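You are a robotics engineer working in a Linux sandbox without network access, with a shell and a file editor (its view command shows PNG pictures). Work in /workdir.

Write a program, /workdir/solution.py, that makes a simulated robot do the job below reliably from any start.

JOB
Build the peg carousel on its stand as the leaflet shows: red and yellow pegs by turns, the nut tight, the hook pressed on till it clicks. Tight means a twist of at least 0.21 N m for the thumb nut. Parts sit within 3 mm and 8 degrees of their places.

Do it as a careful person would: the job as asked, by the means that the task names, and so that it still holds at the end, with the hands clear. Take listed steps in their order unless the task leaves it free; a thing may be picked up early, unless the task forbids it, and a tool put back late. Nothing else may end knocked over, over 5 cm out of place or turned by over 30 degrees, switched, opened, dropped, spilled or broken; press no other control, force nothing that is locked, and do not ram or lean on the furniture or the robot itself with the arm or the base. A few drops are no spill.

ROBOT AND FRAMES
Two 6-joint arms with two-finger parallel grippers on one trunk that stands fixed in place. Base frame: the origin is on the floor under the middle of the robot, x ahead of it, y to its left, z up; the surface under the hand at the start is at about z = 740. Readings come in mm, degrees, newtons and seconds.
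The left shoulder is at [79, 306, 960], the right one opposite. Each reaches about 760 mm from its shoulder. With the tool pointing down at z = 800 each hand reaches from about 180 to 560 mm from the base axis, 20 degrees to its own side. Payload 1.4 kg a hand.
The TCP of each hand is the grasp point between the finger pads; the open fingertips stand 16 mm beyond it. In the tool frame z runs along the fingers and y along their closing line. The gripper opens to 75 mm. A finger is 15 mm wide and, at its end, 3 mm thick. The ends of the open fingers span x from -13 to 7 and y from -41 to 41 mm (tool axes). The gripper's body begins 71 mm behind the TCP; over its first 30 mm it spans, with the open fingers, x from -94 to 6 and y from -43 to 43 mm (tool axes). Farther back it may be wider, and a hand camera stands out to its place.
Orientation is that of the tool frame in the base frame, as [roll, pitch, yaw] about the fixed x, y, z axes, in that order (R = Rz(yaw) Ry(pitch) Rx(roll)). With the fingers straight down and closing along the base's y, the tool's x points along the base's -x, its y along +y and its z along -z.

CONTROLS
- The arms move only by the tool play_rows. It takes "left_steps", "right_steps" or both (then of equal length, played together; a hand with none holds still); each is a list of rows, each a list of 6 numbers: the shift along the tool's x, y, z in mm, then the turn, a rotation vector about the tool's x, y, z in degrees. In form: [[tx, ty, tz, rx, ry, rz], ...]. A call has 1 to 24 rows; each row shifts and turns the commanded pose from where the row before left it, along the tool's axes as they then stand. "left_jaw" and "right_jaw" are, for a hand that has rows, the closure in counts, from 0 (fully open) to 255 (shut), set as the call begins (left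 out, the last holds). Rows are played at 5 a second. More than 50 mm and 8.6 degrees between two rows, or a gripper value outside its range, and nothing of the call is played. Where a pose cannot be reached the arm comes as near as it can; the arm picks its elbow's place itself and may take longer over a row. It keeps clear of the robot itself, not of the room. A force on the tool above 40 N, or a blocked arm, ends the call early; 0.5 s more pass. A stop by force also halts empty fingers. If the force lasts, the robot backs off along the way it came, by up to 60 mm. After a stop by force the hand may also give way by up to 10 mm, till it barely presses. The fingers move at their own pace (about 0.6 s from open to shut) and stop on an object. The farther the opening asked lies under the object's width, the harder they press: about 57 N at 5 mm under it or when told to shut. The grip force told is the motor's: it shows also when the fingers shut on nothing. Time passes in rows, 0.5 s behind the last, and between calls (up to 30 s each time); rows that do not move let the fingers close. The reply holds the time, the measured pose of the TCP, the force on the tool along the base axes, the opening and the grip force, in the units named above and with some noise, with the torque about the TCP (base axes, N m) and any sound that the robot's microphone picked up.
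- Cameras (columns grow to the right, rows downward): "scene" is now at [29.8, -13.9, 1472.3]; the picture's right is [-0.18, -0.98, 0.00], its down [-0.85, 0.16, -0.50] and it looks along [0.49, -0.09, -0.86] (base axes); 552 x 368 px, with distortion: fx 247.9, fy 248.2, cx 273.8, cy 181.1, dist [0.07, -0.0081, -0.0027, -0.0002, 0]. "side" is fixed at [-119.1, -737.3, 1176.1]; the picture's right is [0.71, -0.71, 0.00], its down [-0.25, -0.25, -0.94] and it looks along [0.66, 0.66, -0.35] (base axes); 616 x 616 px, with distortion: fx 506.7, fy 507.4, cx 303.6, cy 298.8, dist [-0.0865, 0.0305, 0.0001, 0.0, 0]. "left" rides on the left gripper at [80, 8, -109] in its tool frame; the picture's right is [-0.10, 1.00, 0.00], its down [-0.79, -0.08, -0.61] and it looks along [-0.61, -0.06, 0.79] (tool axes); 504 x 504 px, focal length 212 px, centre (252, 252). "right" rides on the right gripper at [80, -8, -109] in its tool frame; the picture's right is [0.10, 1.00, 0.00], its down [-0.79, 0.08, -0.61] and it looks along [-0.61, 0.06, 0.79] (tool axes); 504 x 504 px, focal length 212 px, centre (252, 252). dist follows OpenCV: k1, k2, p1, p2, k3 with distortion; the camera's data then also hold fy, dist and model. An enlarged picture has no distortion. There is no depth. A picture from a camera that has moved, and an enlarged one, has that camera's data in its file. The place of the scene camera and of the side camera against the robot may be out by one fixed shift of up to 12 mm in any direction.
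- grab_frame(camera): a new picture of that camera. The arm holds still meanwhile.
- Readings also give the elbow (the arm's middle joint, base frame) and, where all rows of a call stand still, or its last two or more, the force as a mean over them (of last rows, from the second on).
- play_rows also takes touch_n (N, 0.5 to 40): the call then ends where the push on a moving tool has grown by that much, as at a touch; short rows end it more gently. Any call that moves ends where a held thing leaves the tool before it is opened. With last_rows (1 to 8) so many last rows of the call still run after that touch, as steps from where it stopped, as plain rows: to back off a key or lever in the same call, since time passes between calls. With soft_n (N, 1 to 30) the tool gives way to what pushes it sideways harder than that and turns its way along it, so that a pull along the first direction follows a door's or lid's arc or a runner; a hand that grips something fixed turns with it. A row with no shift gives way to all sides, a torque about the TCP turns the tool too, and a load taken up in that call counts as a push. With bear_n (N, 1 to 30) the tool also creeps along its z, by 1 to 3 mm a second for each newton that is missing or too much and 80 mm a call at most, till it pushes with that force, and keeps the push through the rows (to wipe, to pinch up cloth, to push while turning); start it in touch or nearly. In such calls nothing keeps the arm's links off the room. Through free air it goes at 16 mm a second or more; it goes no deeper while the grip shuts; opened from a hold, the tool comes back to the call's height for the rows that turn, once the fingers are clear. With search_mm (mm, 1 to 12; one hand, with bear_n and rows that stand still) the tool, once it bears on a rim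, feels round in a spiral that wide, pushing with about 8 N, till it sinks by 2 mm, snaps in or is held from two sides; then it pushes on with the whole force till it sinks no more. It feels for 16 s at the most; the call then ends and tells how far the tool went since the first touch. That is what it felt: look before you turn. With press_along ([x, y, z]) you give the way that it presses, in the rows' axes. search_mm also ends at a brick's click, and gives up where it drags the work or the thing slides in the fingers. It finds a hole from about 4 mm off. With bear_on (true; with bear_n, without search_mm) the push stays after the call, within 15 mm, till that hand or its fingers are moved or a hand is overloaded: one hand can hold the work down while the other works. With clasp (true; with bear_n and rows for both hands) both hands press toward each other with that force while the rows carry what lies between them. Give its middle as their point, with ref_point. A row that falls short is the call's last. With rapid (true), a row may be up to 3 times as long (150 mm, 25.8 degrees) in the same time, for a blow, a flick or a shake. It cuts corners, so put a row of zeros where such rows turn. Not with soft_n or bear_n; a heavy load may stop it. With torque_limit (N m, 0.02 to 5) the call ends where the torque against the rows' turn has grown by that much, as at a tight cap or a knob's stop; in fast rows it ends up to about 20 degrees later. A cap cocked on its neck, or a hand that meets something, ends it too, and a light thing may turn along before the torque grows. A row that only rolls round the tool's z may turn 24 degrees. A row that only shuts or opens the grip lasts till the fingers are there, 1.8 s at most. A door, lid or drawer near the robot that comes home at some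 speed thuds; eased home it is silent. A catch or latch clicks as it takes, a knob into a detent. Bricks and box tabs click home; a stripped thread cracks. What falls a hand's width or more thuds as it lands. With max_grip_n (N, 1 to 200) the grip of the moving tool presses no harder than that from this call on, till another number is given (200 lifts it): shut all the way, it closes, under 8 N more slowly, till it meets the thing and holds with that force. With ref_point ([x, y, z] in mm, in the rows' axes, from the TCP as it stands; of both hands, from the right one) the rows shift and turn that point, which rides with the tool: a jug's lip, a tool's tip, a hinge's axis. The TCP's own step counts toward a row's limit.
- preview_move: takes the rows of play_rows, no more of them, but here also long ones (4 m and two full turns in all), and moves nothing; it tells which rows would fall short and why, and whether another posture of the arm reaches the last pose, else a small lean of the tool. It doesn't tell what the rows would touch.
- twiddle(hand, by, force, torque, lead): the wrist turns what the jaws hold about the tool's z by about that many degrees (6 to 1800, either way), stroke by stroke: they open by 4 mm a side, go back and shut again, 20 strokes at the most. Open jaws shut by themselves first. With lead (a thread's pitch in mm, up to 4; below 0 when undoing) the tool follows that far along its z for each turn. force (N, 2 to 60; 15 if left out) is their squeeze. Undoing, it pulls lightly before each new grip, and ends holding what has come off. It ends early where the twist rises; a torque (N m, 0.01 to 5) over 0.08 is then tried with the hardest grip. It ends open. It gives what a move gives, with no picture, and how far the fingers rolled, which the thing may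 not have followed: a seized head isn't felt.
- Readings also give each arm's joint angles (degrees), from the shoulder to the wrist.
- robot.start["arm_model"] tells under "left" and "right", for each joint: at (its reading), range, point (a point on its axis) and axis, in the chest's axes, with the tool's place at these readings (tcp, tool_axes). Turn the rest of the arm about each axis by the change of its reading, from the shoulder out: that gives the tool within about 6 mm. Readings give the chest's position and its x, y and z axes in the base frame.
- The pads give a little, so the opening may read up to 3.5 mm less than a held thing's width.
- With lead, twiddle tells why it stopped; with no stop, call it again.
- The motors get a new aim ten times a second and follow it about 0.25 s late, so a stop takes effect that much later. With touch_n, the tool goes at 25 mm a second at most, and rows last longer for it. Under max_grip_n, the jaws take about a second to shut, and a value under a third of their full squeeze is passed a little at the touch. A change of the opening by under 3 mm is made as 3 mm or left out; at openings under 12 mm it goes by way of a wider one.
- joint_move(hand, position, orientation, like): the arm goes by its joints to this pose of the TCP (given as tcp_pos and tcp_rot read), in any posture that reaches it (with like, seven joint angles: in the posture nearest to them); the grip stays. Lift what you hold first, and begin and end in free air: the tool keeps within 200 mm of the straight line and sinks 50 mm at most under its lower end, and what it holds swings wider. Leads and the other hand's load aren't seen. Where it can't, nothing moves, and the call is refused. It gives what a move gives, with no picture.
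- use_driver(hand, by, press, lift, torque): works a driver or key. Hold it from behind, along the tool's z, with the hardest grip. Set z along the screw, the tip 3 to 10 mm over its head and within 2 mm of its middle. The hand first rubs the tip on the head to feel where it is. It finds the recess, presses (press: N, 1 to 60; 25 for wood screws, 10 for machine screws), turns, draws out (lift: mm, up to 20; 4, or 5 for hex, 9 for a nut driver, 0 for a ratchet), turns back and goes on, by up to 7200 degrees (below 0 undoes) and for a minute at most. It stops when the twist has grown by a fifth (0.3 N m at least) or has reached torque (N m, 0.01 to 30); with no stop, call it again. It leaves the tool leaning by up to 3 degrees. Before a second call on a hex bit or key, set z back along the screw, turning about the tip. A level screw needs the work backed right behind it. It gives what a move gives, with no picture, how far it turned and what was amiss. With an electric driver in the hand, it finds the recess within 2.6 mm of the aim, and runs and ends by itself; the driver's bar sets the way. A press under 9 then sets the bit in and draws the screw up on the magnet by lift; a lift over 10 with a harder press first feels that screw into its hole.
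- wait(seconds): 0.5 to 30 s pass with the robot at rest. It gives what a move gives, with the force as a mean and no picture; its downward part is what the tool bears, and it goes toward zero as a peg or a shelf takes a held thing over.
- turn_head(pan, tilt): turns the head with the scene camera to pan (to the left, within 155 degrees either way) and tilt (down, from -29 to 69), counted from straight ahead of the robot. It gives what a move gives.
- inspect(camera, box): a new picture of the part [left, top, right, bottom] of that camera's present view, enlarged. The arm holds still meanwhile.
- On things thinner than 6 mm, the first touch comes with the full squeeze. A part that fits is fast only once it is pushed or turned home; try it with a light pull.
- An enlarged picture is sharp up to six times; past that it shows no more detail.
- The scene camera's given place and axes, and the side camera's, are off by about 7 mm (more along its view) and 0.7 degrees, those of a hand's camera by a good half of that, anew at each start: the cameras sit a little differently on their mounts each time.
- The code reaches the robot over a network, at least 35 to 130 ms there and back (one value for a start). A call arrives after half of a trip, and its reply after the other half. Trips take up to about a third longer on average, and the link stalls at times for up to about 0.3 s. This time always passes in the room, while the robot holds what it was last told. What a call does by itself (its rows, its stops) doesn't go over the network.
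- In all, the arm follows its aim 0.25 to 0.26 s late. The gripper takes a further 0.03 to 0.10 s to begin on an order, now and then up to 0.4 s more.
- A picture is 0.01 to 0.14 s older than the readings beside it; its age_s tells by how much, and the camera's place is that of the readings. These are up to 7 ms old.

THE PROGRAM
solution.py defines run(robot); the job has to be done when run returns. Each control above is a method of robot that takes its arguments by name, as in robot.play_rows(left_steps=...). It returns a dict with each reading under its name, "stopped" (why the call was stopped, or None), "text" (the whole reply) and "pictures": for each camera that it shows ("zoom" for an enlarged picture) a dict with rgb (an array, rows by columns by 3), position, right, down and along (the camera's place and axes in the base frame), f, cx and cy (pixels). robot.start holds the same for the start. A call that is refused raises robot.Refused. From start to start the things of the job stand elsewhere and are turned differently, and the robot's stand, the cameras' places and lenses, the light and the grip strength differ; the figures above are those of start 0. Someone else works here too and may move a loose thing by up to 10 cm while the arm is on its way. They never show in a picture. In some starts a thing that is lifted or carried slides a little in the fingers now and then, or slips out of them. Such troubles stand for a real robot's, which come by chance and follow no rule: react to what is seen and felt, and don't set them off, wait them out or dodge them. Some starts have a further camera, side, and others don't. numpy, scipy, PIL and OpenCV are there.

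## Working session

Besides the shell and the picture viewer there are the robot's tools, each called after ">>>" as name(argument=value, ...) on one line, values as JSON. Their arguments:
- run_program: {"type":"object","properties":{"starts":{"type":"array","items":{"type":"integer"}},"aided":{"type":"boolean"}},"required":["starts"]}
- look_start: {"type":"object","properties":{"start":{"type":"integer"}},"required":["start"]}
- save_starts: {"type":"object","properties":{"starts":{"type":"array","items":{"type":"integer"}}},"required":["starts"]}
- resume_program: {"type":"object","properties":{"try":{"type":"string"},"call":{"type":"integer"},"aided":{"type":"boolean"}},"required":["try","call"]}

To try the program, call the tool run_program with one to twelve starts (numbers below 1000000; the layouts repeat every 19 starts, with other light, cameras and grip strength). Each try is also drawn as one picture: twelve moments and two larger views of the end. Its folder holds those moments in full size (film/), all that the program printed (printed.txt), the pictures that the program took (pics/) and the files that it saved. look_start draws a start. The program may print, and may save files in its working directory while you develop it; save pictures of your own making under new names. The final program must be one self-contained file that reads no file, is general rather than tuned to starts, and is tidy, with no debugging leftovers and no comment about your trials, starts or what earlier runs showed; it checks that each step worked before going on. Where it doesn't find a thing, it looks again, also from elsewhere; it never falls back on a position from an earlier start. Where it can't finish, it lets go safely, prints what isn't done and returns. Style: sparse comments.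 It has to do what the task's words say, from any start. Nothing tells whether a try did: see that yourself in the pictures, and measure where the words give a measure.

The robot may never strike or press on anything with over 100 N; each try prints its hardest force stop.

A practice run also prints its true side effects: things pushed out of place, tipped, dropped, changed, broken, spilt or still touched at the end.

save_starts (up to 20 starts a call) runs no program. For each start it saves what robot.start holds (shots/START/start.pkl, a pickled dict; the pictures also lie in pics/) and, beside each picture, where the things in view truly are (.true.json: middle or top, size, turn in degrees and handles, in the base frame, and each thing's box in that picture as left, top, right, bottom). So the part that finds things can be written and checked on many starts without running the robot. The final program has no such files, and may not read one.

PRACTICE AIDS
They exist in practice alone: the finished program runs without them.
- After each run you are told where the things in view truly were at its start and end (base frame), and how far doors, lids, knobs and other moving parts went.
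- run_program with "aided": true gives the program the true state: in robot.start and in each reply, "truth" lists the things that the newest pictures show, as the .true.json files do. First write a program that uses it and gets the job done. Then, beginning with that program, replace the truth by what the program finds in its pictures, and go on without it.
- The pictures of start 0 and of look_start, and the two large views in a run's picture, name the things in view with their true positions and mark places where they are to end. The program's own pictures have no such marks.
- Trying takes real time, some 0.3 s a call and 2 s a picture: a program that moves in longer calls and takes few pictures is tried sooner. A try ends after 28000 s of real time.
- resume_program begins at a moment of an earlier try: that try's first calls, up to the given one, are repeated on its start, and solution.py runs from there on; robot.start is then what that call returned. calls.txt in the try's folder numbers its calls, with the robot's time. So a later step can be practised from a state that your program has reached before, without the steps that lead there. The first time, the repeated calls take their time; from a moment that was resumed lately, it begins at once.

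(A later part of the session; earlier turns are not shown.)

>>> run_program(starts=[0,1,2,3,5,9,11,14,15,17])

```text
start 0: the program ran to its end; ended at 836 s after 515 calls; force stops 0; side effects: none; picture: runs/022_start0/film.png
truly, at the start (base frame, mm): carousel arm middle [470.0, 165.0, 755.0], turned 10.0 degrees; carousel arm middle [483.0, 28.0, 755.0], turned -145.0 degrees; carousel arm middle [469.0, 256.0, 755.0], turned -5.0 degrees; carousel arm middle [563.0, 166.0, 763.0], turned -90.0 degrees; carousel arm middle [645.0, 45.0, 755.0], turned 10.0 degrees; carousel arm middle [703.0, 194.0, 759.0], turned 171.0 degrees; hub cover middle [656.0, -406.0, 757.0], turned 117.0 degrees; red hanging peg middle [484.0, -290.0, 786.0], turned 47.0 degrees; red hanging peg middle [505.0, -370.0, 787.0], turned -90.0 degrees; red hanging peg middle [538.0, -471.0, 781.0], turned 113.0 degrees; yellow hanging peg middle [435.0, -320.0, 787.0], turned -90.0 degrees; yellow hanging peg middle [415.0, -414.0, 786.0], turned -43.0 degrees; yellow hanging peg middle [433.0, -481.0, 781.0], turned -95.0 degrees; thumb nut middle [618.0, -190.0, 754.0], turned 139.0 degrees; swivel hook middle [580.0, -300.0, 789.0], turned -90.0 degrees; carousel hub middle [560.0, -100.0, 828.0], turned -90.0 degrees
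truly, at the end (base frame, mm): carousel arm middle [628.0, -61.0, 811.0], turned 30.0 degrees; carousel arm middle [492.0, -60.0, 811.0], turned 149.0 degrees; carousel arm middle [492.0, -140.0, 811.0], turned -150.0 degrees; carousel arm middle [561.0, 166.0, 763.0], turned -92.0 degrees; carousel arm middle [632.0, -142.0, 814.0], turned -19.0 degrees; carousel arm middle [698.0, 195.0, 759.0], turned 170.0 degrees; hub cover middle [656.0, -406.0, 757.0], turned 117.0 degrees; red hanging peg middle [453.0, -269.0, 757.0], turned 86.0 degrees; red hanging peg middle [505.0, -370.0, 787.0], turned -90.0 degrees; red hanging peg middle [538.0, -471.0, 781.0], turned 113.0 degrees; yellow hanging peg middle [435.0, -320.0, 787.0], turned -90.0 degrees; yellow hanging peg middle [409.0, -420.0, 757.0], turned -85.0 degrees; yellow hanging peg middle [433.0, -481.0, 781.0], turned -95.0 degrees; thumb nut middle [417.0, -144.0, 754.0], turned 108.0 degrees; swivel hook middle [580.0, -300.0, 789.0], turned -90.0 degrees; carousel hub middle [560.0, -100.0, 828.0], turned -90.0 degrees

start 1: the program ran to its end; ended at 1521 s after 1060 calls; force stops 0; side effects: none; picture: runs/022_start1/film.png
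truly, at the start (base frame, mm): carousel arm middle [375.0, 166.0, 763.0], turned -90.0 degrees; carousel arm middle [507.0, 264.0, 755.0], turned 80.0 degrees; carousel arm middle [428.0, 28.0, 755.0], turned 158.0 degrees; carousel arm middle [604.0, 33.0, 755.0], turned 108.0 degrees; carousel arm middle [559.0, 166.0, 763.0], turned -90.0 degrees; carousel arm middle [633.0, 169.0, 762.0], turned -120.0 degrees; hub cover middle [653.0, -416.0, 757.0], turned 12.0 degrees; red hanging peg middle [480.0, -263.0, 781.0], turned -1.0 degrees; red hanging peg middle [505.0, -351.0, 781.0], turned 27.0 degrees; red hanging peg middle [514.0, -432.0, 781.0], turned -89.0 degrees; yellow hanging peg middle [439.0, -238.0, 781.0], turned 43.0 degrees; yellow hanging peg middle [360.0, -375.0, 781.0], turned -81.0 degrees; yellow hanging peg middle [358.0, -413.0, 781.0], turned -159.0 degrees; thumb nut middle [588.0, -279.0, 754.0], turned -133.0 degrees; swivel hook middle [569.0, -199.0, 756.0], turned -168.0 degrees; carousel hub middle [510.0, -100.0, 828.0], turned -90.0 degrees
truly, at the end (base frame, mm): carousel arm middle [485.0, -41.0, 818.0], turned 117.0 degrees; carousel arm middle [477.0, -177.0, 818.0], turned -124.0 degrees; carousel arm middle [442.0, -106.0, 818.0], turned 176.0 degrees; carousel arm middle [599.0, -115.0, 818.0], turned -2.0 degrees; carousel arm middle [565.0, -46.0, 818.0], turned 56.0 degrees; carousel arm middle [555.0, -182.0, 818.0], turned -64.0 degrees; hub cover middle [520.0, -112.0, 839.0], turned -131.0 degrees; red hanging peg middle [480.0, -263.0, 781.0], turned -1.0 degrees; red hanging peg middle [505.0, -351.0, 781.0], turned 27.0 degrees; red hanging peg middle [514.0, -432.0, 781.0], turned -90.0 degrees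; yellow hanging peg middle [439.0, -238.0, 781.0], turned 43.0 degrees; yellow hanging peg middle [360.0, -375.0, 781.0], turned -81.0 degrees; yellow hanging peg middle [358.0, -413.0, 781.0], turned -159.0 degrees; thumb nut middle [520.0, -111.0, 852.0], turned 86.0 degrees; swivel hook middle [569.0, -199.0, 757.0], turned -168.0 degrees

start 2: the program ran to its end; ended at 1624 s after 1032 calls; force stops 1, the hardest at 47 N; side effects: none; picture: runs/022_start2/film.png
truly, at the start (base frame, mm): carousel arm middle [461.0, 113.0, 755.0], turned -87.0 degrees; carousel arm middle [463.0, 330.0, 758.0], turned 87.0 degrees; carousel arm middle [538.0, 262.0, 763.0], turned -79.0 degrees; carousel arm middle [660.0, 295.0, 763.0], turned 142.0 degrees; carousel arm middle [564.0, 146.0, 755.0], turned 162.0 degrees; carousel arm middle [652.0, 150.0, 755.0], turned -92.0 degrees; hub cover middle [623.0, -317.0, 757.0], turned 103.0 degrees; red hanging peg middle [478.0, -190.0, 781.0], turned -134.0 degrees; red hanging peg middle [505.0, -270.0, 787.0], turned -90.0 degrees; red hanging peg middle [532.0, -389.0, 781.0], turned -82.0 degrees; yellow hanging peg middle [408.0, -196.0, 781.0], turned 49.0 degrees; yellow hanging peg middle [462.0, -277.0, 781.0], turned -4.0 degrees; yellow hanging peg middle [413.0, -359.0, 781.0], turned -4.0 degrees; thumb nut middle [625.0, -170.0, 754.0], turned -170.0 degrees; swivel hook middle [557.0, -222.0, 757.0], turned -175.0 degrees; carousel hub middle [560.0, 0.0, 828.0], turned -90.0 degrees
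truly, at the end (base frame, mm): carousel arm middle [496.0, -41.0, 811.0], turned -151.0 degrees; carousel arm middle [496.0, 37.0, 811.0], turned 150.0 degrees; carousel arm middle [564.0, -81.0, 811.0], turned -91.0 degrees; carousel arm middle [662.0, 293.0, 763.0], turned 144.0 degrees; carousel arm middle [565.0, 76.0, 811.0], turned 89.0 degrees; carousel arm middle [520.0, 401.0, 752.0], turned -2.0 degrees; hub cover middle [625.0, -318.0, 757.0], turned 103.0 degrees; red hanging peg middle [481.0, -192.0, 781.0], turned -134.0 degrees; red hanging peg middle [508.0, -271.0, 787.0], turned -90.0 degrees; red hanging peg middle [535.0, -391.0, 781.0], turned -82.0 degrees; yellow hanging peg middle [411.0, -198.0, 781.0], turned 49.0 degrees; yellow hanging peg middle [465.0, -279.0, 781.0], turned -4.0 degrees; yellow hanging peg middle [416.0, -361.0, 781.0], turned -4.0 degrees; thumb nut middle [627.0, -172.0, 754.0], turned -170.0 degrees; swivel hook middle [559.0, -223.0, 757.0], turned -170.0 degrees; orange t-shirt middle [756.0, 518.0, 772.0], its own corners (two of the hem, then the upper outer ends) [[760.0, 439.0, 741.0], [752.0, 511.0, 741.0], [854.0, 567.0, 741.0], [679.0, 463.0, 741.0]], the middle of its top edge [779.0, 602.0, 745.0], 20% lying open

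start 3: the program ran to its end; ended at 1309 s after 667 calls; force stops 0; side effects: none; picture: runs/022_start3/film.png
truly, at the start (base frame, mm): carousel arm middle [376.0, 141.0, 755.0], turned -179.0 degrees; carousel arm middle [539.0, 372.0, 755.0], turned 1.0 degrees; carousel arm middle [467.0, 266.0, 763.0], turned -90.0 degrees; carousel arm middle [674.0, 322.0, 750.0], turned 112.0 degrees; carousel arm middle [381.0, 278.0, 763.0], turned 151.0 degrees; carousel arm middle [597.0, 145.0, 755.0], turned -137.0 degrees; hub cover middle [648.0, -304.0, 757.0], turned -160.0 degrees; red hanging peg middle [436.0, -168.0, 781.0], turned -150.0 degrees; red hanging peg middle [499.0, -279.0, 781.0], turned 83.0 degrees; red hanging peg middle [502.0, -360.0, 781.0], turned 97.0 degrees; yellow hanging peg middle [368.0, -191.0, 787.0], turned 101.0 degrees; yellow hanging peg middle [385.0, -270.0, 787.0], turned -90.0 degrees; yellow hanging peg middle [387.0, -367.0, 781.0], turned 171.0 degrees; thumb nut middle [552.0, -213.0, 754.0], turned 174.0 degrees; swivel hook middle [519.0, -135.0, 756.0], turned -33.0 degrees
truly, at the end (base frame, mm): carousel arm middle [442.0, 39.0, 811.0], turned 151.0 degrees; carousel arm middle [594.0, -51.0, 811.0], turned -29.0 degrees; carousel arm middle [442.0, -39.0, 811.0], turned -150.0 degrees; carousel arm middle [592.0, 49.0, 812.0], turned 28.0 degrees; carousel arm middle [510.0, 79.0, 811.0], turned 90.0 degrees; carousel arm middle [510.0, -78.0, 811.0], turned -91.0 degrees; hub cover middle [510.0, 1.0, 839.0], turned -100.0 degrees; red hanging peg middle [436.0, -168.0, 781.0], turned -150.0 degrees; red hanging peg middle [499.0, -279.0, 781.0], turned 83.0 degrees;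 red hanging peg middle [502.0, -360.0, 781.0], turned 97.0 degrees; yellow hanging peg middle [298.0, -206.0, 751.0], turned 0.0 degrees; yellow hanging peg middle [385.0, -270.0, 787.0], turned -90.0 degrees; yellow hanging peg middle [387.0, -367.0, 781.0], turned 171.0 degrees; thumb nut middle [552.0, -213.0, 754.0], turned 174.0 degrees; swivel hook middle [519.0, -135.0, 757.0], turned -33.0 degrees; carousel hub middle [510.0, 0.0, 828.0], turned -90.0 degrees

start 5: the program ran to its end; ended at 528 s after 449 calls; force stops 0; side effects: none; picture: runs/022_start5/film.png
truly, at the start (base frame, mm): carousel arm middle [325.0, 466.0, 763.0], turned -90.0 degrees; carousel arm middle [371.0, 466.0, 763.0], turned -90.0 degrees; carousel arm middle [512.0, 512.0, 762.0], turned -87.0 degrees; carousel arm middle [525.0, 357.0, 755.0], turned 1.0 degrees; carousel arm middle [356.0, 358.0, 755.0], turned 23.0 degrees; carousel arm middle [609.0, 548.0, 750.0], turned -100.0 degrees; hub cover middle [621.0, -96.0, 755.0], turned 118.0 degrees; red hanging peg middle [397.0, 50.0, 781.0], turned -35.0 degrees; red hanging peg middle [444.0, -56.0, 781.0], turned -56.0 degrees; red hanging peg middle [379.0, -138.0, 781.0], turned 116.0 degrees; yellow hanging peg middle [356.0, 54.0, 781.0], turned 149.0 degrees; yellow hanging peg middle [280.0, -63.0, 781.0], turned 1.0 degrees; yellow hanging peg middle [288.0, -134.0, 781.0], turned 13.0 degrees; thumb nut middle [513.0, 28.0, 754.0], turned 73.0 degrees; swivel hook middle [499.0, 76.0, 756.0], turned -20.0 degrees; carousel hub middle [460.0, 200.0, 828.0], turned -90.0 degrees
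truly, at the end (base frame, mm): carousel arm middle [392.0, 239.0, 811.0], turned 150.0 degrees; carousel arm middle [392.0, 161.0, 811.0], turned -150.0 degrees; carousel arm middle [460.0, 121.0, 811.0], turned -90.0 degrees; carousel arm middle [528.0, 161.0, 811.0], turned -30.0 degrees; carousel arm middle [460.0, 278.0, 811.0], turned 90.0 degrees; carousel arm middle [528.0, 239.0, 811.0], turned 30.0 degrees; hub cover middle [506.0, 221.0, 830.0], turned 100.0 degrees; red hanging peg middle [397.0, 50.0, 781.0], turned -35.0 degrees; red hanging peg middle [444.0, -56.0, 781.0], turned -56.0 degrees; red hanging peg middle [379.0, -138.0, 781.0], turned 116.0 degrees; yellow hanging peg middle [356.0, 54.0, 781.0], turned 149.0 degrees; yellow hanging peg middle [280.0, -63.0, 781.0], turned 1.0 degrees; yellow hanging peg middle [288.0, -134.0, 781.0], turned 13.0 degrees; thumb nut middle [513.0, 28.0, 754.0], turned 73.0 degrees; swivel hook middle [499.0, 76.0, 757.0], turned -20.0 degrees

start 9: the program ran to its end; ended at 1415 s after 857 calls; force stops 0; side effects: pc arm2 is still touched; picture: runs/022_start9/film.png
truly, at the start (base frame, mm): carousel arm middle [425.0, 266.0, 763.0], turned -90.0 degrees; carousel arm middle [489.0, 262.0, 763.0], turned 101.0 degrees; carousel arm middle [671.0, 133.0, 755.0], turned 86.0 degrees; carousel arm middle [577.0, 374.0, 755.0], turned 60.0 degrees; carousel arm middle [709.0, 291.0, 752.0], turned -27.0 degrees; carousel arm middle [526.0, 130.0, 755.0], turned 173.0 degrees; hub cover middle [678.0, -295.0, 757.0], turned 2.0 degrees; red hanging peg middle [485.0, -189.0, 787.0], turned 125.0 degrees; red hanging peg middle [548.0, -282.0, 781.0], turned -167.0 degrees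; red hanging peg middle [545.0, -344.0, 781.0], turned 131.0 degrees; yellow hanging peg middle [466.0, -238.0, 781.0], turned -157.0 degrees; yellow hanging peg middle [378.0, -286.0, 781.0], turned -176.0 degrees; yellow hanging peg middle [405.0, -372.0, 781.0], turned -142.0 degrees; thumb nut middle [650.0, -200.0, 754.0], turned -90.0 degrees; swivel hook middle [570.0, -117.0, 756.0], turned -54.0 degrees
truly, at the end (base frame, mm): carousel arm middle [487.0, 31.0, 811.0], turned 154.0 degrees; carousel arm middle [490.0, -47.0, 811.0], turned -146.0 degrees; carousel arm middle [634.0, -43.0, 837.0], turned -28.0 degrees; carousel arm middle [559.0, -77.0, 822.0], turned -97.0 degrees; carousel arm middle [682.0, -26.0, 755.0], turned -32.0 degrees; carousel arm middle [556.0, 74.0, 811.0], turned 90.0 degrees; hub cover middle [676.0, -298.0, 757.0], turned 2.0 degrees; red hanging peg middle [456.0, -180.0, 757.0], turned 149.0 degrees; red hanging peg middle [546.0, -286.0, 781.0], turned -167.0 degrees; red hanging peg middle [544.0, -348.0, 781.0], turned 132.0 degrees; yellow hanging peg middle [464.0, -243.0, 781.0], turned -156.0 degrees; yellow hanging peg middle [377.0, -290.0, 781.0], turned -176.0 degrees; yellow hanging peg middle [404.0, -376.0, 781.0], turned -141.0 degrees; thumb nut middle [411.0, 56.0, 754.0], turned -43.0 degrees; swivel hook middle [431.0, -114.0, 757.0], turned -70.0 degrees; carousel hub middle [557.0, -4.0, 828.0], turned -89.0 degrees

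start 11: the program ran to its end; ended at 839 s after 590 calls; force stops 0; side effects: none; picture: runs/022_start11/film.png
truly, at the start (base frame, mm): carousel arm middle [464.0, 186.0, 755.0], turned -161.0 degrees; carousel arm middle [421.0, 316.0, 763.0], turned -90.0 degrees; carousel arm middle [467.0, 316.0, 763.0], turned -90.0 degrees; carousel arm middle [513.0, 316.0, 763.0], turned -90.0 degrees; carousel arm middle [612.0, 165.0, 755.0], turned -10.0 degrees; carousel arm middle [641.0, 322.0, 750.0], turned -179.0 degrees; hub cover middle [640.0, -265.0, 757.0], turned 86.0 degrees; red hanging peg middle [511.0, -80.0, 781.0], turned -161.0 degrees; red hanging peg middle [492.0, -233.0, 781.0], turned -106.0 degrees; red hanging peg middle [455.0, -270.0, 787.0], turned -90.0 degrees; yellow hanging peg middle [370.0, -73.0, 781.0], turned -156.0 degrees; yellow hanging peg middle [383.0, -224.0, 757.0], turned -98.0 degrees; yellow hanging peg middle [385.0, -270.0, 787.0], turned -90.0 degrees; thumb nut middle [612.0, -94.0, 754.0], turned -139.0 degrees; swivel hook middle [560.0, -173.0, 756.0], turned 75.0 degrees
truly, at the end (base frame, mm): carousel arm middle [442.0, 89.0, 811.0], turned 150.0 degrees; carousel arm middle [510.0, 128.0, 811.0], turned 90.0 degrees; carousel arm middle [442.0, 10.0, 811.0], turned -149.0 degrees; carousel arm middle [579.0, 11.0, 811.0], turned -29.0 degrees; carousel arm middle [583.0, 106.0, 811.0], turned 45.0 degrees; carousel arm middle [510.0, -29.0, 811.0], turned -90.0 degrees; hub cover middle [510.0, 50.0, 839.0], turned 109.0 degrees; red hanging peg middle [347.0, 88.0, 781.0], turned -113.0 degrees; red hanging peg middle [492.0, -233.0, 781.0], turned -106.0 degrees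; red hanging peg middle [455.0, -270.0, 787.0], turned -90.0 degrees; yellow hanging peg middle [370.0, -73.0, 781.0], turned -156.0 degrees; yellow hanging peg middle [384.0, -224.0, 757.0], turned -6.0 degrees; yellow hanging peg middle [385.0, -270.0, 787.0], turned -90.0 degrees; thumb nut middle [612.0, -94.0, 754.0], turned -139.0 degrees; swivel hook middle [561.0, -173.0, 757.0], turned 75.0 degrees; carousel hub middle [510.0, 49.0, 828.0], turned -90.0 degrees

start 14: the program ran to its end; ended at 1593 s after 922 calls; force stops 0; side effects: none; picture: runs/022_start14/film.png
truly, at the start (base frame, mm): carousel arm middle [425.0, 216.0, 763.0], turned -90.0 degrees; carousel arm middle [499.0, 263.0, 760.0], turned 111.0 degrees; carousel arm middle [566.0, 76.0, 755.0], turned -21.0 degrees; carousel arm middle [563.0, 216.0, 763.0], turned -90.0 degrees; carousel arm middle [609.0, 216.0, 763.0], turned -90.0 degrees; carousel arm middle [711.0, 178.0, 759.0], turned -109.0 degrees; hub cover middle [675.0, -337.0, 757.0], turned 167.0 degrees; red hanging peg middle [504.0, -163.0, 781.0], turned 48.0 degrees; red hanging peg middle [535.0, -319.0, 781.0], turned -147.0 degrees; red hanging peg middle [505.0, -370.0, 787.0], turned -90.0 degrees; yellow hanging peg middle [460.0, -256.0, 781.0], turned 106.0 degrees; yellow hanging peg middle [376.0, -322.0, 758.0], turned -180.0 degrees; yellow hanging peg middle [464.0, -359.0, 781.0], turned -103.0 degrees; thumb nut middle [643.0, -216.0, 754.0], turned -58.0 degrees; swivel hook middle [628.0, -156.0, 756.0], turned -153.0 degrees
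truly, at the end (base frame, mm): carousel arm middle [496.0, -11.0, 811.0], turned 150.0 degrees; carousel arm middle [565.0, 29.0, 811.0], turned 89.0 degrees; carousel arm middle [497.0, -91.0, 811.0], turned -148.0 degrees; carousel arm middle [632.0, -11.0, 811.0], turned 29.0 degrees; carousel arm middle [564.0, -128.0, 811.0], turned -90.0 degrees; carousel arm middle [477.0, -56.0, 760.0], turned 167.0 degrees; hub cover middle [676.0, -337.0, 757.0], turned 167.0 degrees; red hanging peg middle [507.0, -163.0, 781.0], turned 48.0 degrees; red hanging peg middle [538.0, -319.0, 781.0], turned -147.0 degrees; red hanging peg middle [507.0, -370.0, 787.0], turned -90.0 degrees; yellow hanging peg middle [464.0, -256.0, 781.0], turned 106.0 degrees; yellow hanging peg middle [350.0, -312.0, 748.0], turned 92.0 degrees; yellow hanging peg middle [467.0, -359.0, 781.0], turned -103.0 degrees; thumb nut middle [644.0, -216.0, 754.0], turned -58.0 degrees; swivel hook middle [434.0, -160.0, 757.0], turned -171.0 degrees

start 15: the program ran to its end; ended at 615 s after 430 calls; force stops 0; side effects: none; picture: runs/022_start15/film.png
truly, at the start (base frame, mm): carousel arm middle [374.0, 311.0, 755.0], turned -178.0 degrees; carousel arm middle [378.0, 415.0, 763.0], turned -90.0 degrees; carousel arm middle [467.0, 416.0, 763.0], turned -90.0 degrees; carousel arm middle [519.0, 304.0, 755.0], turned 152.0 degrees; carousel arm middle [546.0, 448.0, 763.0], turned -80.0 degrees; carousel arm middle [632.0, 450.0, 758.0], turned 132.0 degrees; hub cover middle [743.0, -130.0, 748.0], turned 72.0 degrees; red hanging peg middle [466.0, -16.0, 781.0], turned 10.0 degrees; red hanging peg middle [506.0, -147.0, 781.0], turned 54.0 degrees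; red hanging peg middle [455.0, -170.0, 787.0], turned -90.0 degrees; yellow hanging peg middle [365.0, -26.0, 781.0], turned -56.0 degrees; yellow hanging peg middle [336.0, -100.0, 781.0], turned -15.0 degrees; yellow hanging peg middle [421.0, -208.0, 781.0], turned -89.0 degrees; thumb nut middle [586.0, -68.0, 754.0], turned -124.0 degrees; swivel hook middle [560.0, 52.0, 756.0], turned 97.0 degrees
truly, at the end (base frame, mm): carousel arm middle [442.0, 189.0, 811.0], turned 150.0 degrees; carousel arm middle [442.0, 110.0, 811.0], turned -150.0 degrees; carousel arm middle [555.0, 63.0, 771.0], turned -99.0 degrees; carousel arm middle [511.0, 228.0, 811.0], turned 90.0 degrees; carousel arm middle [510.0, 71.0, 811.0], turned -90.0 degrees; carousel arm middle [585.0, 107.0, 813.0], turned -29.0 degrees; hub cover middle [743.0, -130.0, 748.0], turned 72.0 degrees; red hanging peg middle [466.0, -16.0, 781.0], turned 10.0 degrees; red hanging peg middle [506.0, -147.0, 781.0], turned 54.0 degrees; red hanging peg middle [455.0, -170.0, 787.0], turned -90.0 degrees; yellow hanging peg middle [365.0, -26.0, 781.0], turned -56.0 degrees; yellow hanging peg middle [336.0, -100.0, 781.0], turned -15.0 degrees; yellow hanging peg middle [421.0, -208.0, 781.0], turned -89.0 degrees; thumb nut middle [586.0, -68.0, 754.0], turned -124.0 degrees; swivel hook middle [559.0, 53.0, 757.0], turned 97.0 degrees

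start 17: the program ran to its end; ended at 1191 s after 814 calls; force stops 0; side effects: pc arm1 is still touched; picture: runs/022_start17/film.png
truly, at the start (base frame, mm): carousel arm middle [275.0, 516.0, 763.0], turned -90.0 degrees; carousel arm middle [366.0, 388.0, 755.0], turned 32.0 degrees; carousel arm middle [367.0, 516.0, 763.0], turned -90.0 degrees; carousel arm middle [524.0, 518.0, 754.0], turned -17.0 degrees; carousel arm middle [447.0, 622.0, 755.0], turned 11.0 degrees; carousel arm middle [483.0, 413.0, 755.0], turned 106.0 degrees; hub cover middle [673.0, 0.0, 748.0], turned 19.0 degrees; red hanging peg middle [331.0, 26.0, 757.0], turned -173.0 degrees; red hanging peg middle [410.0, -49.0, 781.0], turned -59.0 degrees; red hanging peg middle [355.0, -70.0, 787.0], turned -90.0 degrees; yellow hanging peg middle [260.0, 69.0, 781.0], turned 176.0 degrees; yellow hanging peg middle [242.0, -23.0, 781.0], turned -163.0 degrees; yellow hanging peg middle [266.0, -106.0, 786.0], turned -48.0 degrees; thumb nut middle [494.0, 108.0, 754.0], turned -59.0 degrees; swivel hook middle [428.0, 145.0, 756.0], turned 112.0 degrees; carousel hub middle [410.0, 250.0, 828.0], turned -90.0 degrees
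truly, at the end (base frame, mm): carousel arm middle [368.0, 346.0, 836.0], turned 113.0 degrees; carousel arm middle [475.0, 268.0, 806.0], turned -6.0 degrees; carousel arm middle [353.0, 211.0, 818.0], turned -125.0 degrees; carousel arm middle [429.0, 205.0, 805.0], turned -67.0 degrees; carousel arm middle [445.0, 339.0, 822.0], turned 53.0 degrees; carousel arm middle [321.0, 282.0, 835.0], turned 174.0 degrees; hub cover middle [402.0, 273.0, 839.0], turned 154.0 degrees; red hanging peg middle [330.0, 25.0, 757.0], turned 3.0 degrees; red hanging peg middle [410.0, -50.0, 781.0], turned -59.0 degrees; red hanging peg middle [355.0, -70.0, 786.0], turned -90.0 degrees; yellow hanging peg middle [260.0, 68.0, 781.0], turned 176.0 degrees; yellow hanging peg middle [242.0, -24.0, 781.0], turned -163.0 degrees; yellow hanging peg middle [188.0, -125.0, 54.0], turned -96.0 degrees; thumb nut middle [404.0, 271.0, 852.0], turned -31.0 degrees; swivel hook middle [408.0, 589.0, 756.0], turned -48.0 degrees; carousel hub middle [401.0, 273.0, 837.0], turned -65.0 degrees
```

```bash
cd /workdir; for s in 0 1 2 3 5 9 11 14 15 17; do echo "== $s: $(grep STATE runs/022_start$s/out.txt | tail -1)"; grep -E 'TROUBLE|Error|!!' runs/022_start$s/out.txt | cut -c1-110 | awk '{$2="";print}' | sed 's/TROUBLE //' | tr '\n' ';' | cut -c1-900; echo; done
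```

```text
== 0: 511 822s STATE 511 real 1582 
163  a arm is not where it was;179  a arm is not where it was;249  a arm is not where it was;272  !! play_rows stopped in row 15 (left hand): the arm was blocked (hand on something outside); the comm;272  stopped in row 15 (left hand): the arm was blocked (hand on something outside); the commanded;300  the fingers missed a part;321  !! play_rows None ['left hand out of reach, approached as far as the arm can: row 2 (row 2: the arm i;323  !! play_rows None ['left hand out of reach, approached as far as the arm can: row 1 (row 1: the arm i;325  !! play_rows stopped in row 1 (left hand): the arm was blocked (hand on something outside); the comma;327  !! play_rows stopped in row 1 (left hand): the arm was blocked; the commanded pose is now the measure;328  !! play_rows stopped in row 7 (left hand): the arm was blocked; the commanded pose is now the measure;328  a arm does not come up;329  !!

== 1: 1055 1500s STATE 1055 real 3211 
164  the fingers missed a part;472  a arm does not go in;722  !! play_rows None ['right hand out of reach, approached as far as the arm can: row 19 (row 19: joint;991  the nut is not seen on the stud;1012  !! play_rows None ['right hand out of reach, approached as far as the arm can: row 1 (row 1: joint;1013  !! play_rows None ['right hand out of reach, approached as far as the arm can: row 1 (row 1: joint;1016  a arm is not where it was;1017  !! play_rows None ["right hand out of reach, approached as far as the arm can: row 6 (row 6: the ar;1034  !! play_rows None ["right hand out of reach, approached as far as the arm can: row 1 (row 1: the ar;1037  a arm is not where it was;1038  !! play_rows None ["right hand out of reach, approached as far as the arm can: row 8 (row 8: the ar;1039  !! play_rows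 None ["right hand out of reach, approached as far as the arm can: row 1 (row 1: the ar;10

== 2: 1028 1619s STATE 1028 real 3285 
195  !! play_rows stopped in row 1 (left hand): the arm was blocked (hand on something outside); the comma;200  !! play_rows stopped in row 5 (left hand): the arm was blocked (hand on something outside); the comma;201  !! play_rows stopped in row 2 (left hand): the arm was blocked (hand on something outside); the comma;202  !! play_rows stopped in row 24 (left hand): the arm was blocked (hand on something outside); the comm;206  !! play_rows stopped in row 8 (left hand): the arm was blocked (hand on something outside); the comma;207  !! play_rows stopped in row 2 (left hand): the arm was blocked (hand on something outside); the comma;208  !! play_rows stopped in row 24 (left hand): the arm was blocked (hand on something outside); the comm;212  !! play_rows stopped in row 10 (left hand): the arm was blocked (hand on something outside); the comm;213  !! play_rows stopped in row 2 (left han

== 3: 663 1276s STATE 663 real 2345 
136  a arm does not sit;392  a arm is not where it was;487  a cover does not sit;502  a arm is not where it was;517  a arm is not where it was;532  a arm is not where it was;547  a arm is not where it was;562  a arm is not where it was;577  a arm is not where it was;592  a arm is not where it was;607  a arm is not where it was;622  a arm is not where it was;637  a arm is not where it was;652  a arm is not where it was;667  a arm is not where it was;

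== 5: 449 466s STATE 449 real 1250 
321  a cover does not sit;332  no cover is seen;341  no cover is seen;350  no cover is seen;359  no cover is seen;368  no cover is seen;377  no cover is seen;386  no cover is seen;395  no cover is seen;404  no cover is seen;413  no cover is seen;422  no cover is seen;431  no cover is seen;440  no cover is seen;449  no cover is seen;

== 9: 753 1256s STATE 753 real 2739 
108  a arm is not where it was;128  a arm is not where it was;144  a arm is not where it was;160  a arm is not where it was;176  a arm is not where it was;192  a arm is not where it was;212  a arm is not where it was;262  a arm is not where it was;278  a arm is not where it was;327  a arm is not where it was;401  !! play_rows stopped in row 5 (left hand): the arm was blocked; the commanded pose is now the measure;406  a arm does not sit;431  !! play_rows stopped in row 12 (left hand): the held thing left the tool; the commanded pose is now t;431  stopped in row 12 (left hand): the held thing left the tool; the commanded pose is now the me;533  the fingers missed a part;738  a arm does not go in;800  !! play_rows stopped in row 5 (left hand): the arm was blocked (hand on something outside); the comm;801  !! play_rows stopped in row 1 (left hand): the arm was blocked (hand on something out

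== 11: 586 820s STATE 586 real 1729 
323  a cover does not sit;343  a arm is not where it was;362  a arm is not where it was;381  a arm is not where it was;400  a arm is not where it was;419  a arm is not where it was;438  a arm is not where it was;457  a arm is not where it was;476  a arm is not where it was;495  a arm is not where it was;514  a arm is not where it was;533  a arm is not where it was;552  a arm is not where it was;571  a arm is not where it was;590  a arm is not where it was;

== 14: 922 1592s STATE 922 real 3348 
183  a arm does not sit;254  a arm does not sit;289  a arm is not where it was;377  a arm is not where it was;410  a hand does not see what the other offers;474  a arm is not where it was;659  a arm does not go in;748  no free way;841  a arm is not where it was;862  a arm is not where it was;886  a arm is not where it was;raise ;TimeoutError ;

== 15: 430 517s STATE 430 real 1312 
150  a arm does not sit;210  a arm is not where it was;320  no arm is seen;331  no arm is seen;340  no arm is seen;349  no arm is seen;358  no arm is seen;367  no arm is seen;376  no arm is seen;385  no arm is seen;394  no arm is seen;403  no arm is seen;412  no arm is seen;421  no arm is seen;430  no arm is seen;

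== 17: 809 1167s STATE 809 real 3109 
123  !! play_rows None ['heard: thud'];280  !! play_rows None ['left hand out of reach, approached as far as the arm can: row 1 (row 1: joint 6 a;299  !! play_rows None ['left hand out of reach, approached as far as the arm can: row 1 (row 1: joint 6 a;378  the nut is not seen on the stud;586  no free way;589  !! play_rows stopped in row 17 (left hand): the held thing left the tool; the commanded pose is now t;589  stopped in row 17 (left hand): the held thing left the tool; the commanded pose is now the me;609  a arm is not where it was;626  a arm is not where it was;644  a arm is not where it was;662  a arm is not where it was;679  a arm is not where it was;696  a arm is not where it was;717  a arm is not where it was;736  a arm is not where it was;756  a arm is not where it was;776  a arm is not where it was;795  a arm is not where it was;814  a arm is not where it was;
```

```bash
cd /workdir; wc -l src/*.py dev/xp.py dev/full.py; ls runs | tail -30; cat dev/xp.py; cat dev/full.py; cat dev/mk.sh
```

```text
   156 src/a_math.py
   125 src/b_solid.py
    89 src/c_model.py
   251 src/d_vision.py
   181 src/e_arm.py
   271 src/f_find.py
   140 src/g_room.py
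   126 src/h_plan.py
   359 src/h_route.py
   255 src/i_see.py
   203 src/j_skill.py
   177 src/k_fasten.py
   133 src/l_job.py
    82 dev/xp.py
    14 dev/full.py
  2562 total
012_start18
012_start3
012_start6
012_start9
013_start5
014_start0
014_start5
015_start5
016_start5
017_start5
018_start5
019_start5
020_start5
021_start0
021_start11
021_start12
021_start15
021_start17
021_start2
021_start3
022_start0
022_start1
022_start11
022_start14
022_start15
022_start17
022_start2
022_start3
022_start5
022_start9


import pickle, traceback
np.set_printoptions(precision=2, suppress=True, linewidth=200)
_T0, LIMIT = time.time(), 9999
_LOG = {'f': None, 'n': 0, 'rig': None}


def note(*a, view=None, bodies=()):
    if _LOG['f'] is None:
        _LOG['f'] = open('out.txt', 'w')
    tag = ''
    if view is not None:
        _LOG['n'] += 1
        tag = ' [v%03d]' % _LOG['n']
        im = np.clip(view.rgb, 0, 255).astype(np.uint8)[..., ::-1].copy()
        names = {id(s): k for k, s in dict(SHAPES, STAND=STAND, HUB=HUB, PALM=PALM, F1=FINGERS[1], F0=FINGERS[-1]).items()}
        pickle.dump(dict(jpg=cv2.imencode('.jpg', im, [1, 96])[1], f=view.f, c=view.c, T=view.T, gains=view.gains,
                         blind=[(names[id(s)], T) for s, T in view.blind], bodies=[(names[id(s)], T) for s, T in bodies]),
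                    open('v%03d.pkl' % _LOG['n'], 'wb'))
    rig = _LOG['rig']
    print('%d %.0fs' % (rig.count, getattr(rig, 'last', {}).get('time_s', 0)) if rig else '', *a, tag, file=_LOG['f'], flush=True)


_call = Rig.call


def _counted(self, name, **k):
    _LOG['rig'] = self
    self.count = getattr(self, 'count', 0) + 1
    t0 = time.time()
    r = _call(self, name, **k)
    if 'c' not in _LOG:
        _LOG['c'] = open('calls.pkl', 'wb')
    pickle.dump(dict(n=self.count, name=name, k=k, t0=t0, t1=time.time(), aim={h: a.aim for h, a in self.arms.items()},
                     r={a: b for a, b in r.items() if a not in ('pictures', 'truth')}), _LOG['c'])
    _LOG['c'].flush()
    if 'left_tcp_pos' in r:
        self.last = r
    odd = [l for l in r.get('text', '').split('\n') if any(x in l.lower() for x in ('sound', 'click', 'thud', 'short', 'crack', 'hear'))]
    if r.get('stopped') or odd:
        note('!!', name, r.get('stopped'), odd)
    return r


Rig.call = _counted


def save_state(w):
    st = dict(kit=w.rig.kit, frame=w.frame, scene=(w.scene.T, w.scene.gains), hub=w.world.hub, clutter=[s.points for s in w.world.clutter[:-1]],
              parts=[dict((k, v) for k, v in p.__dict__.items() if k != 'shape') for p in w.world.parts], count=w.rig.count,
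              reply={k: v for k, v in w.rig.last.items() if k != 'pictures'},
              extra={k: v for k, v in w.__dict__.items() if isinstance(v, (int, float, bool, str, set))},
              arms={h: dict(cal=a.cal.__dict__, held=w.world.parts.index(a.held) if a.held else None,
                            rest={k: v for k, v in a.__dict__.items() if k not in ('cal', 'held', 'rig')}) for h, a in w.arms.items()})
    pickle.dump(st, open('state%04d.pkl' % w.rig.count, 'wb'))
    note('STATE', w.rig.count, 'real %.0f' % (time.time() - _T0))
    if time.time() - _T0 > LIMIT:
        raise TimeoutError


def load_state(cls, robot, st):
    class Fake:
        start = dict(st['reply'], pictures={h: dict(right=EX, down=EY, along=EZ, position=ORIGIN) for h in HANDS})
    w = cls(Fake)
    w.rig.robot, w.rig.kit, w.frame, w.rig.count, w.rig.last = robot, st['kit'], st['frame'], st['count'], st['reply']
    w.__dict__.update(st['extra'])
    w.scene = type('S', (), dict(T=st['scene'][0], gains=st['scene'][1]))
    w.world = World(st['kit'], [Solid(p, PLAIN) for p in st['clutter']])
    w.world.hub = st['hub']
    w.planner = Planner(w.arms, w.world)
    for d in st['parts']:
        p = Part(d['kind'], STILL)
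        p.__dict__.update(d)
        w.world.parts.append(p)
    for h, d in st['arms'].items():
        a = w.arms[h]
        a.__dict__.update(d['rest'])
        a.cal.__dict__.update(d['cal'])
        a.held = None if d['held'] is None else w.world.parts[d['held']]
    _LOG['rig'] = w.rig
    return w


def run(robot):
    global LIMIT
    LIMIT = 3300
    try:
        if 'STATE' in globals():
            w = load_state(Builder, robot, STATE)
        else:
            w = Builder(robot)
            w.begin()
        note('UNDONE', w.build())
    except Exception:
        note(traceback.format_exc())
#!/bin/bash
# mk.sh exp.py [state.pkl]: build solution.py from src + experiment
cd /workdir; cat src/[a-y]_*.py dev/xp.py $1 > solution.py
if [ -n "$2" ]; then python3 -c "
import base64,sys
print('STATE = pickle.loads(__import__(\"base64\").b64decode(%r))' % base64.b64encode(open('$2','rb').read()))" >> solution.py; fi
python3 -m py_compile solution.py
```

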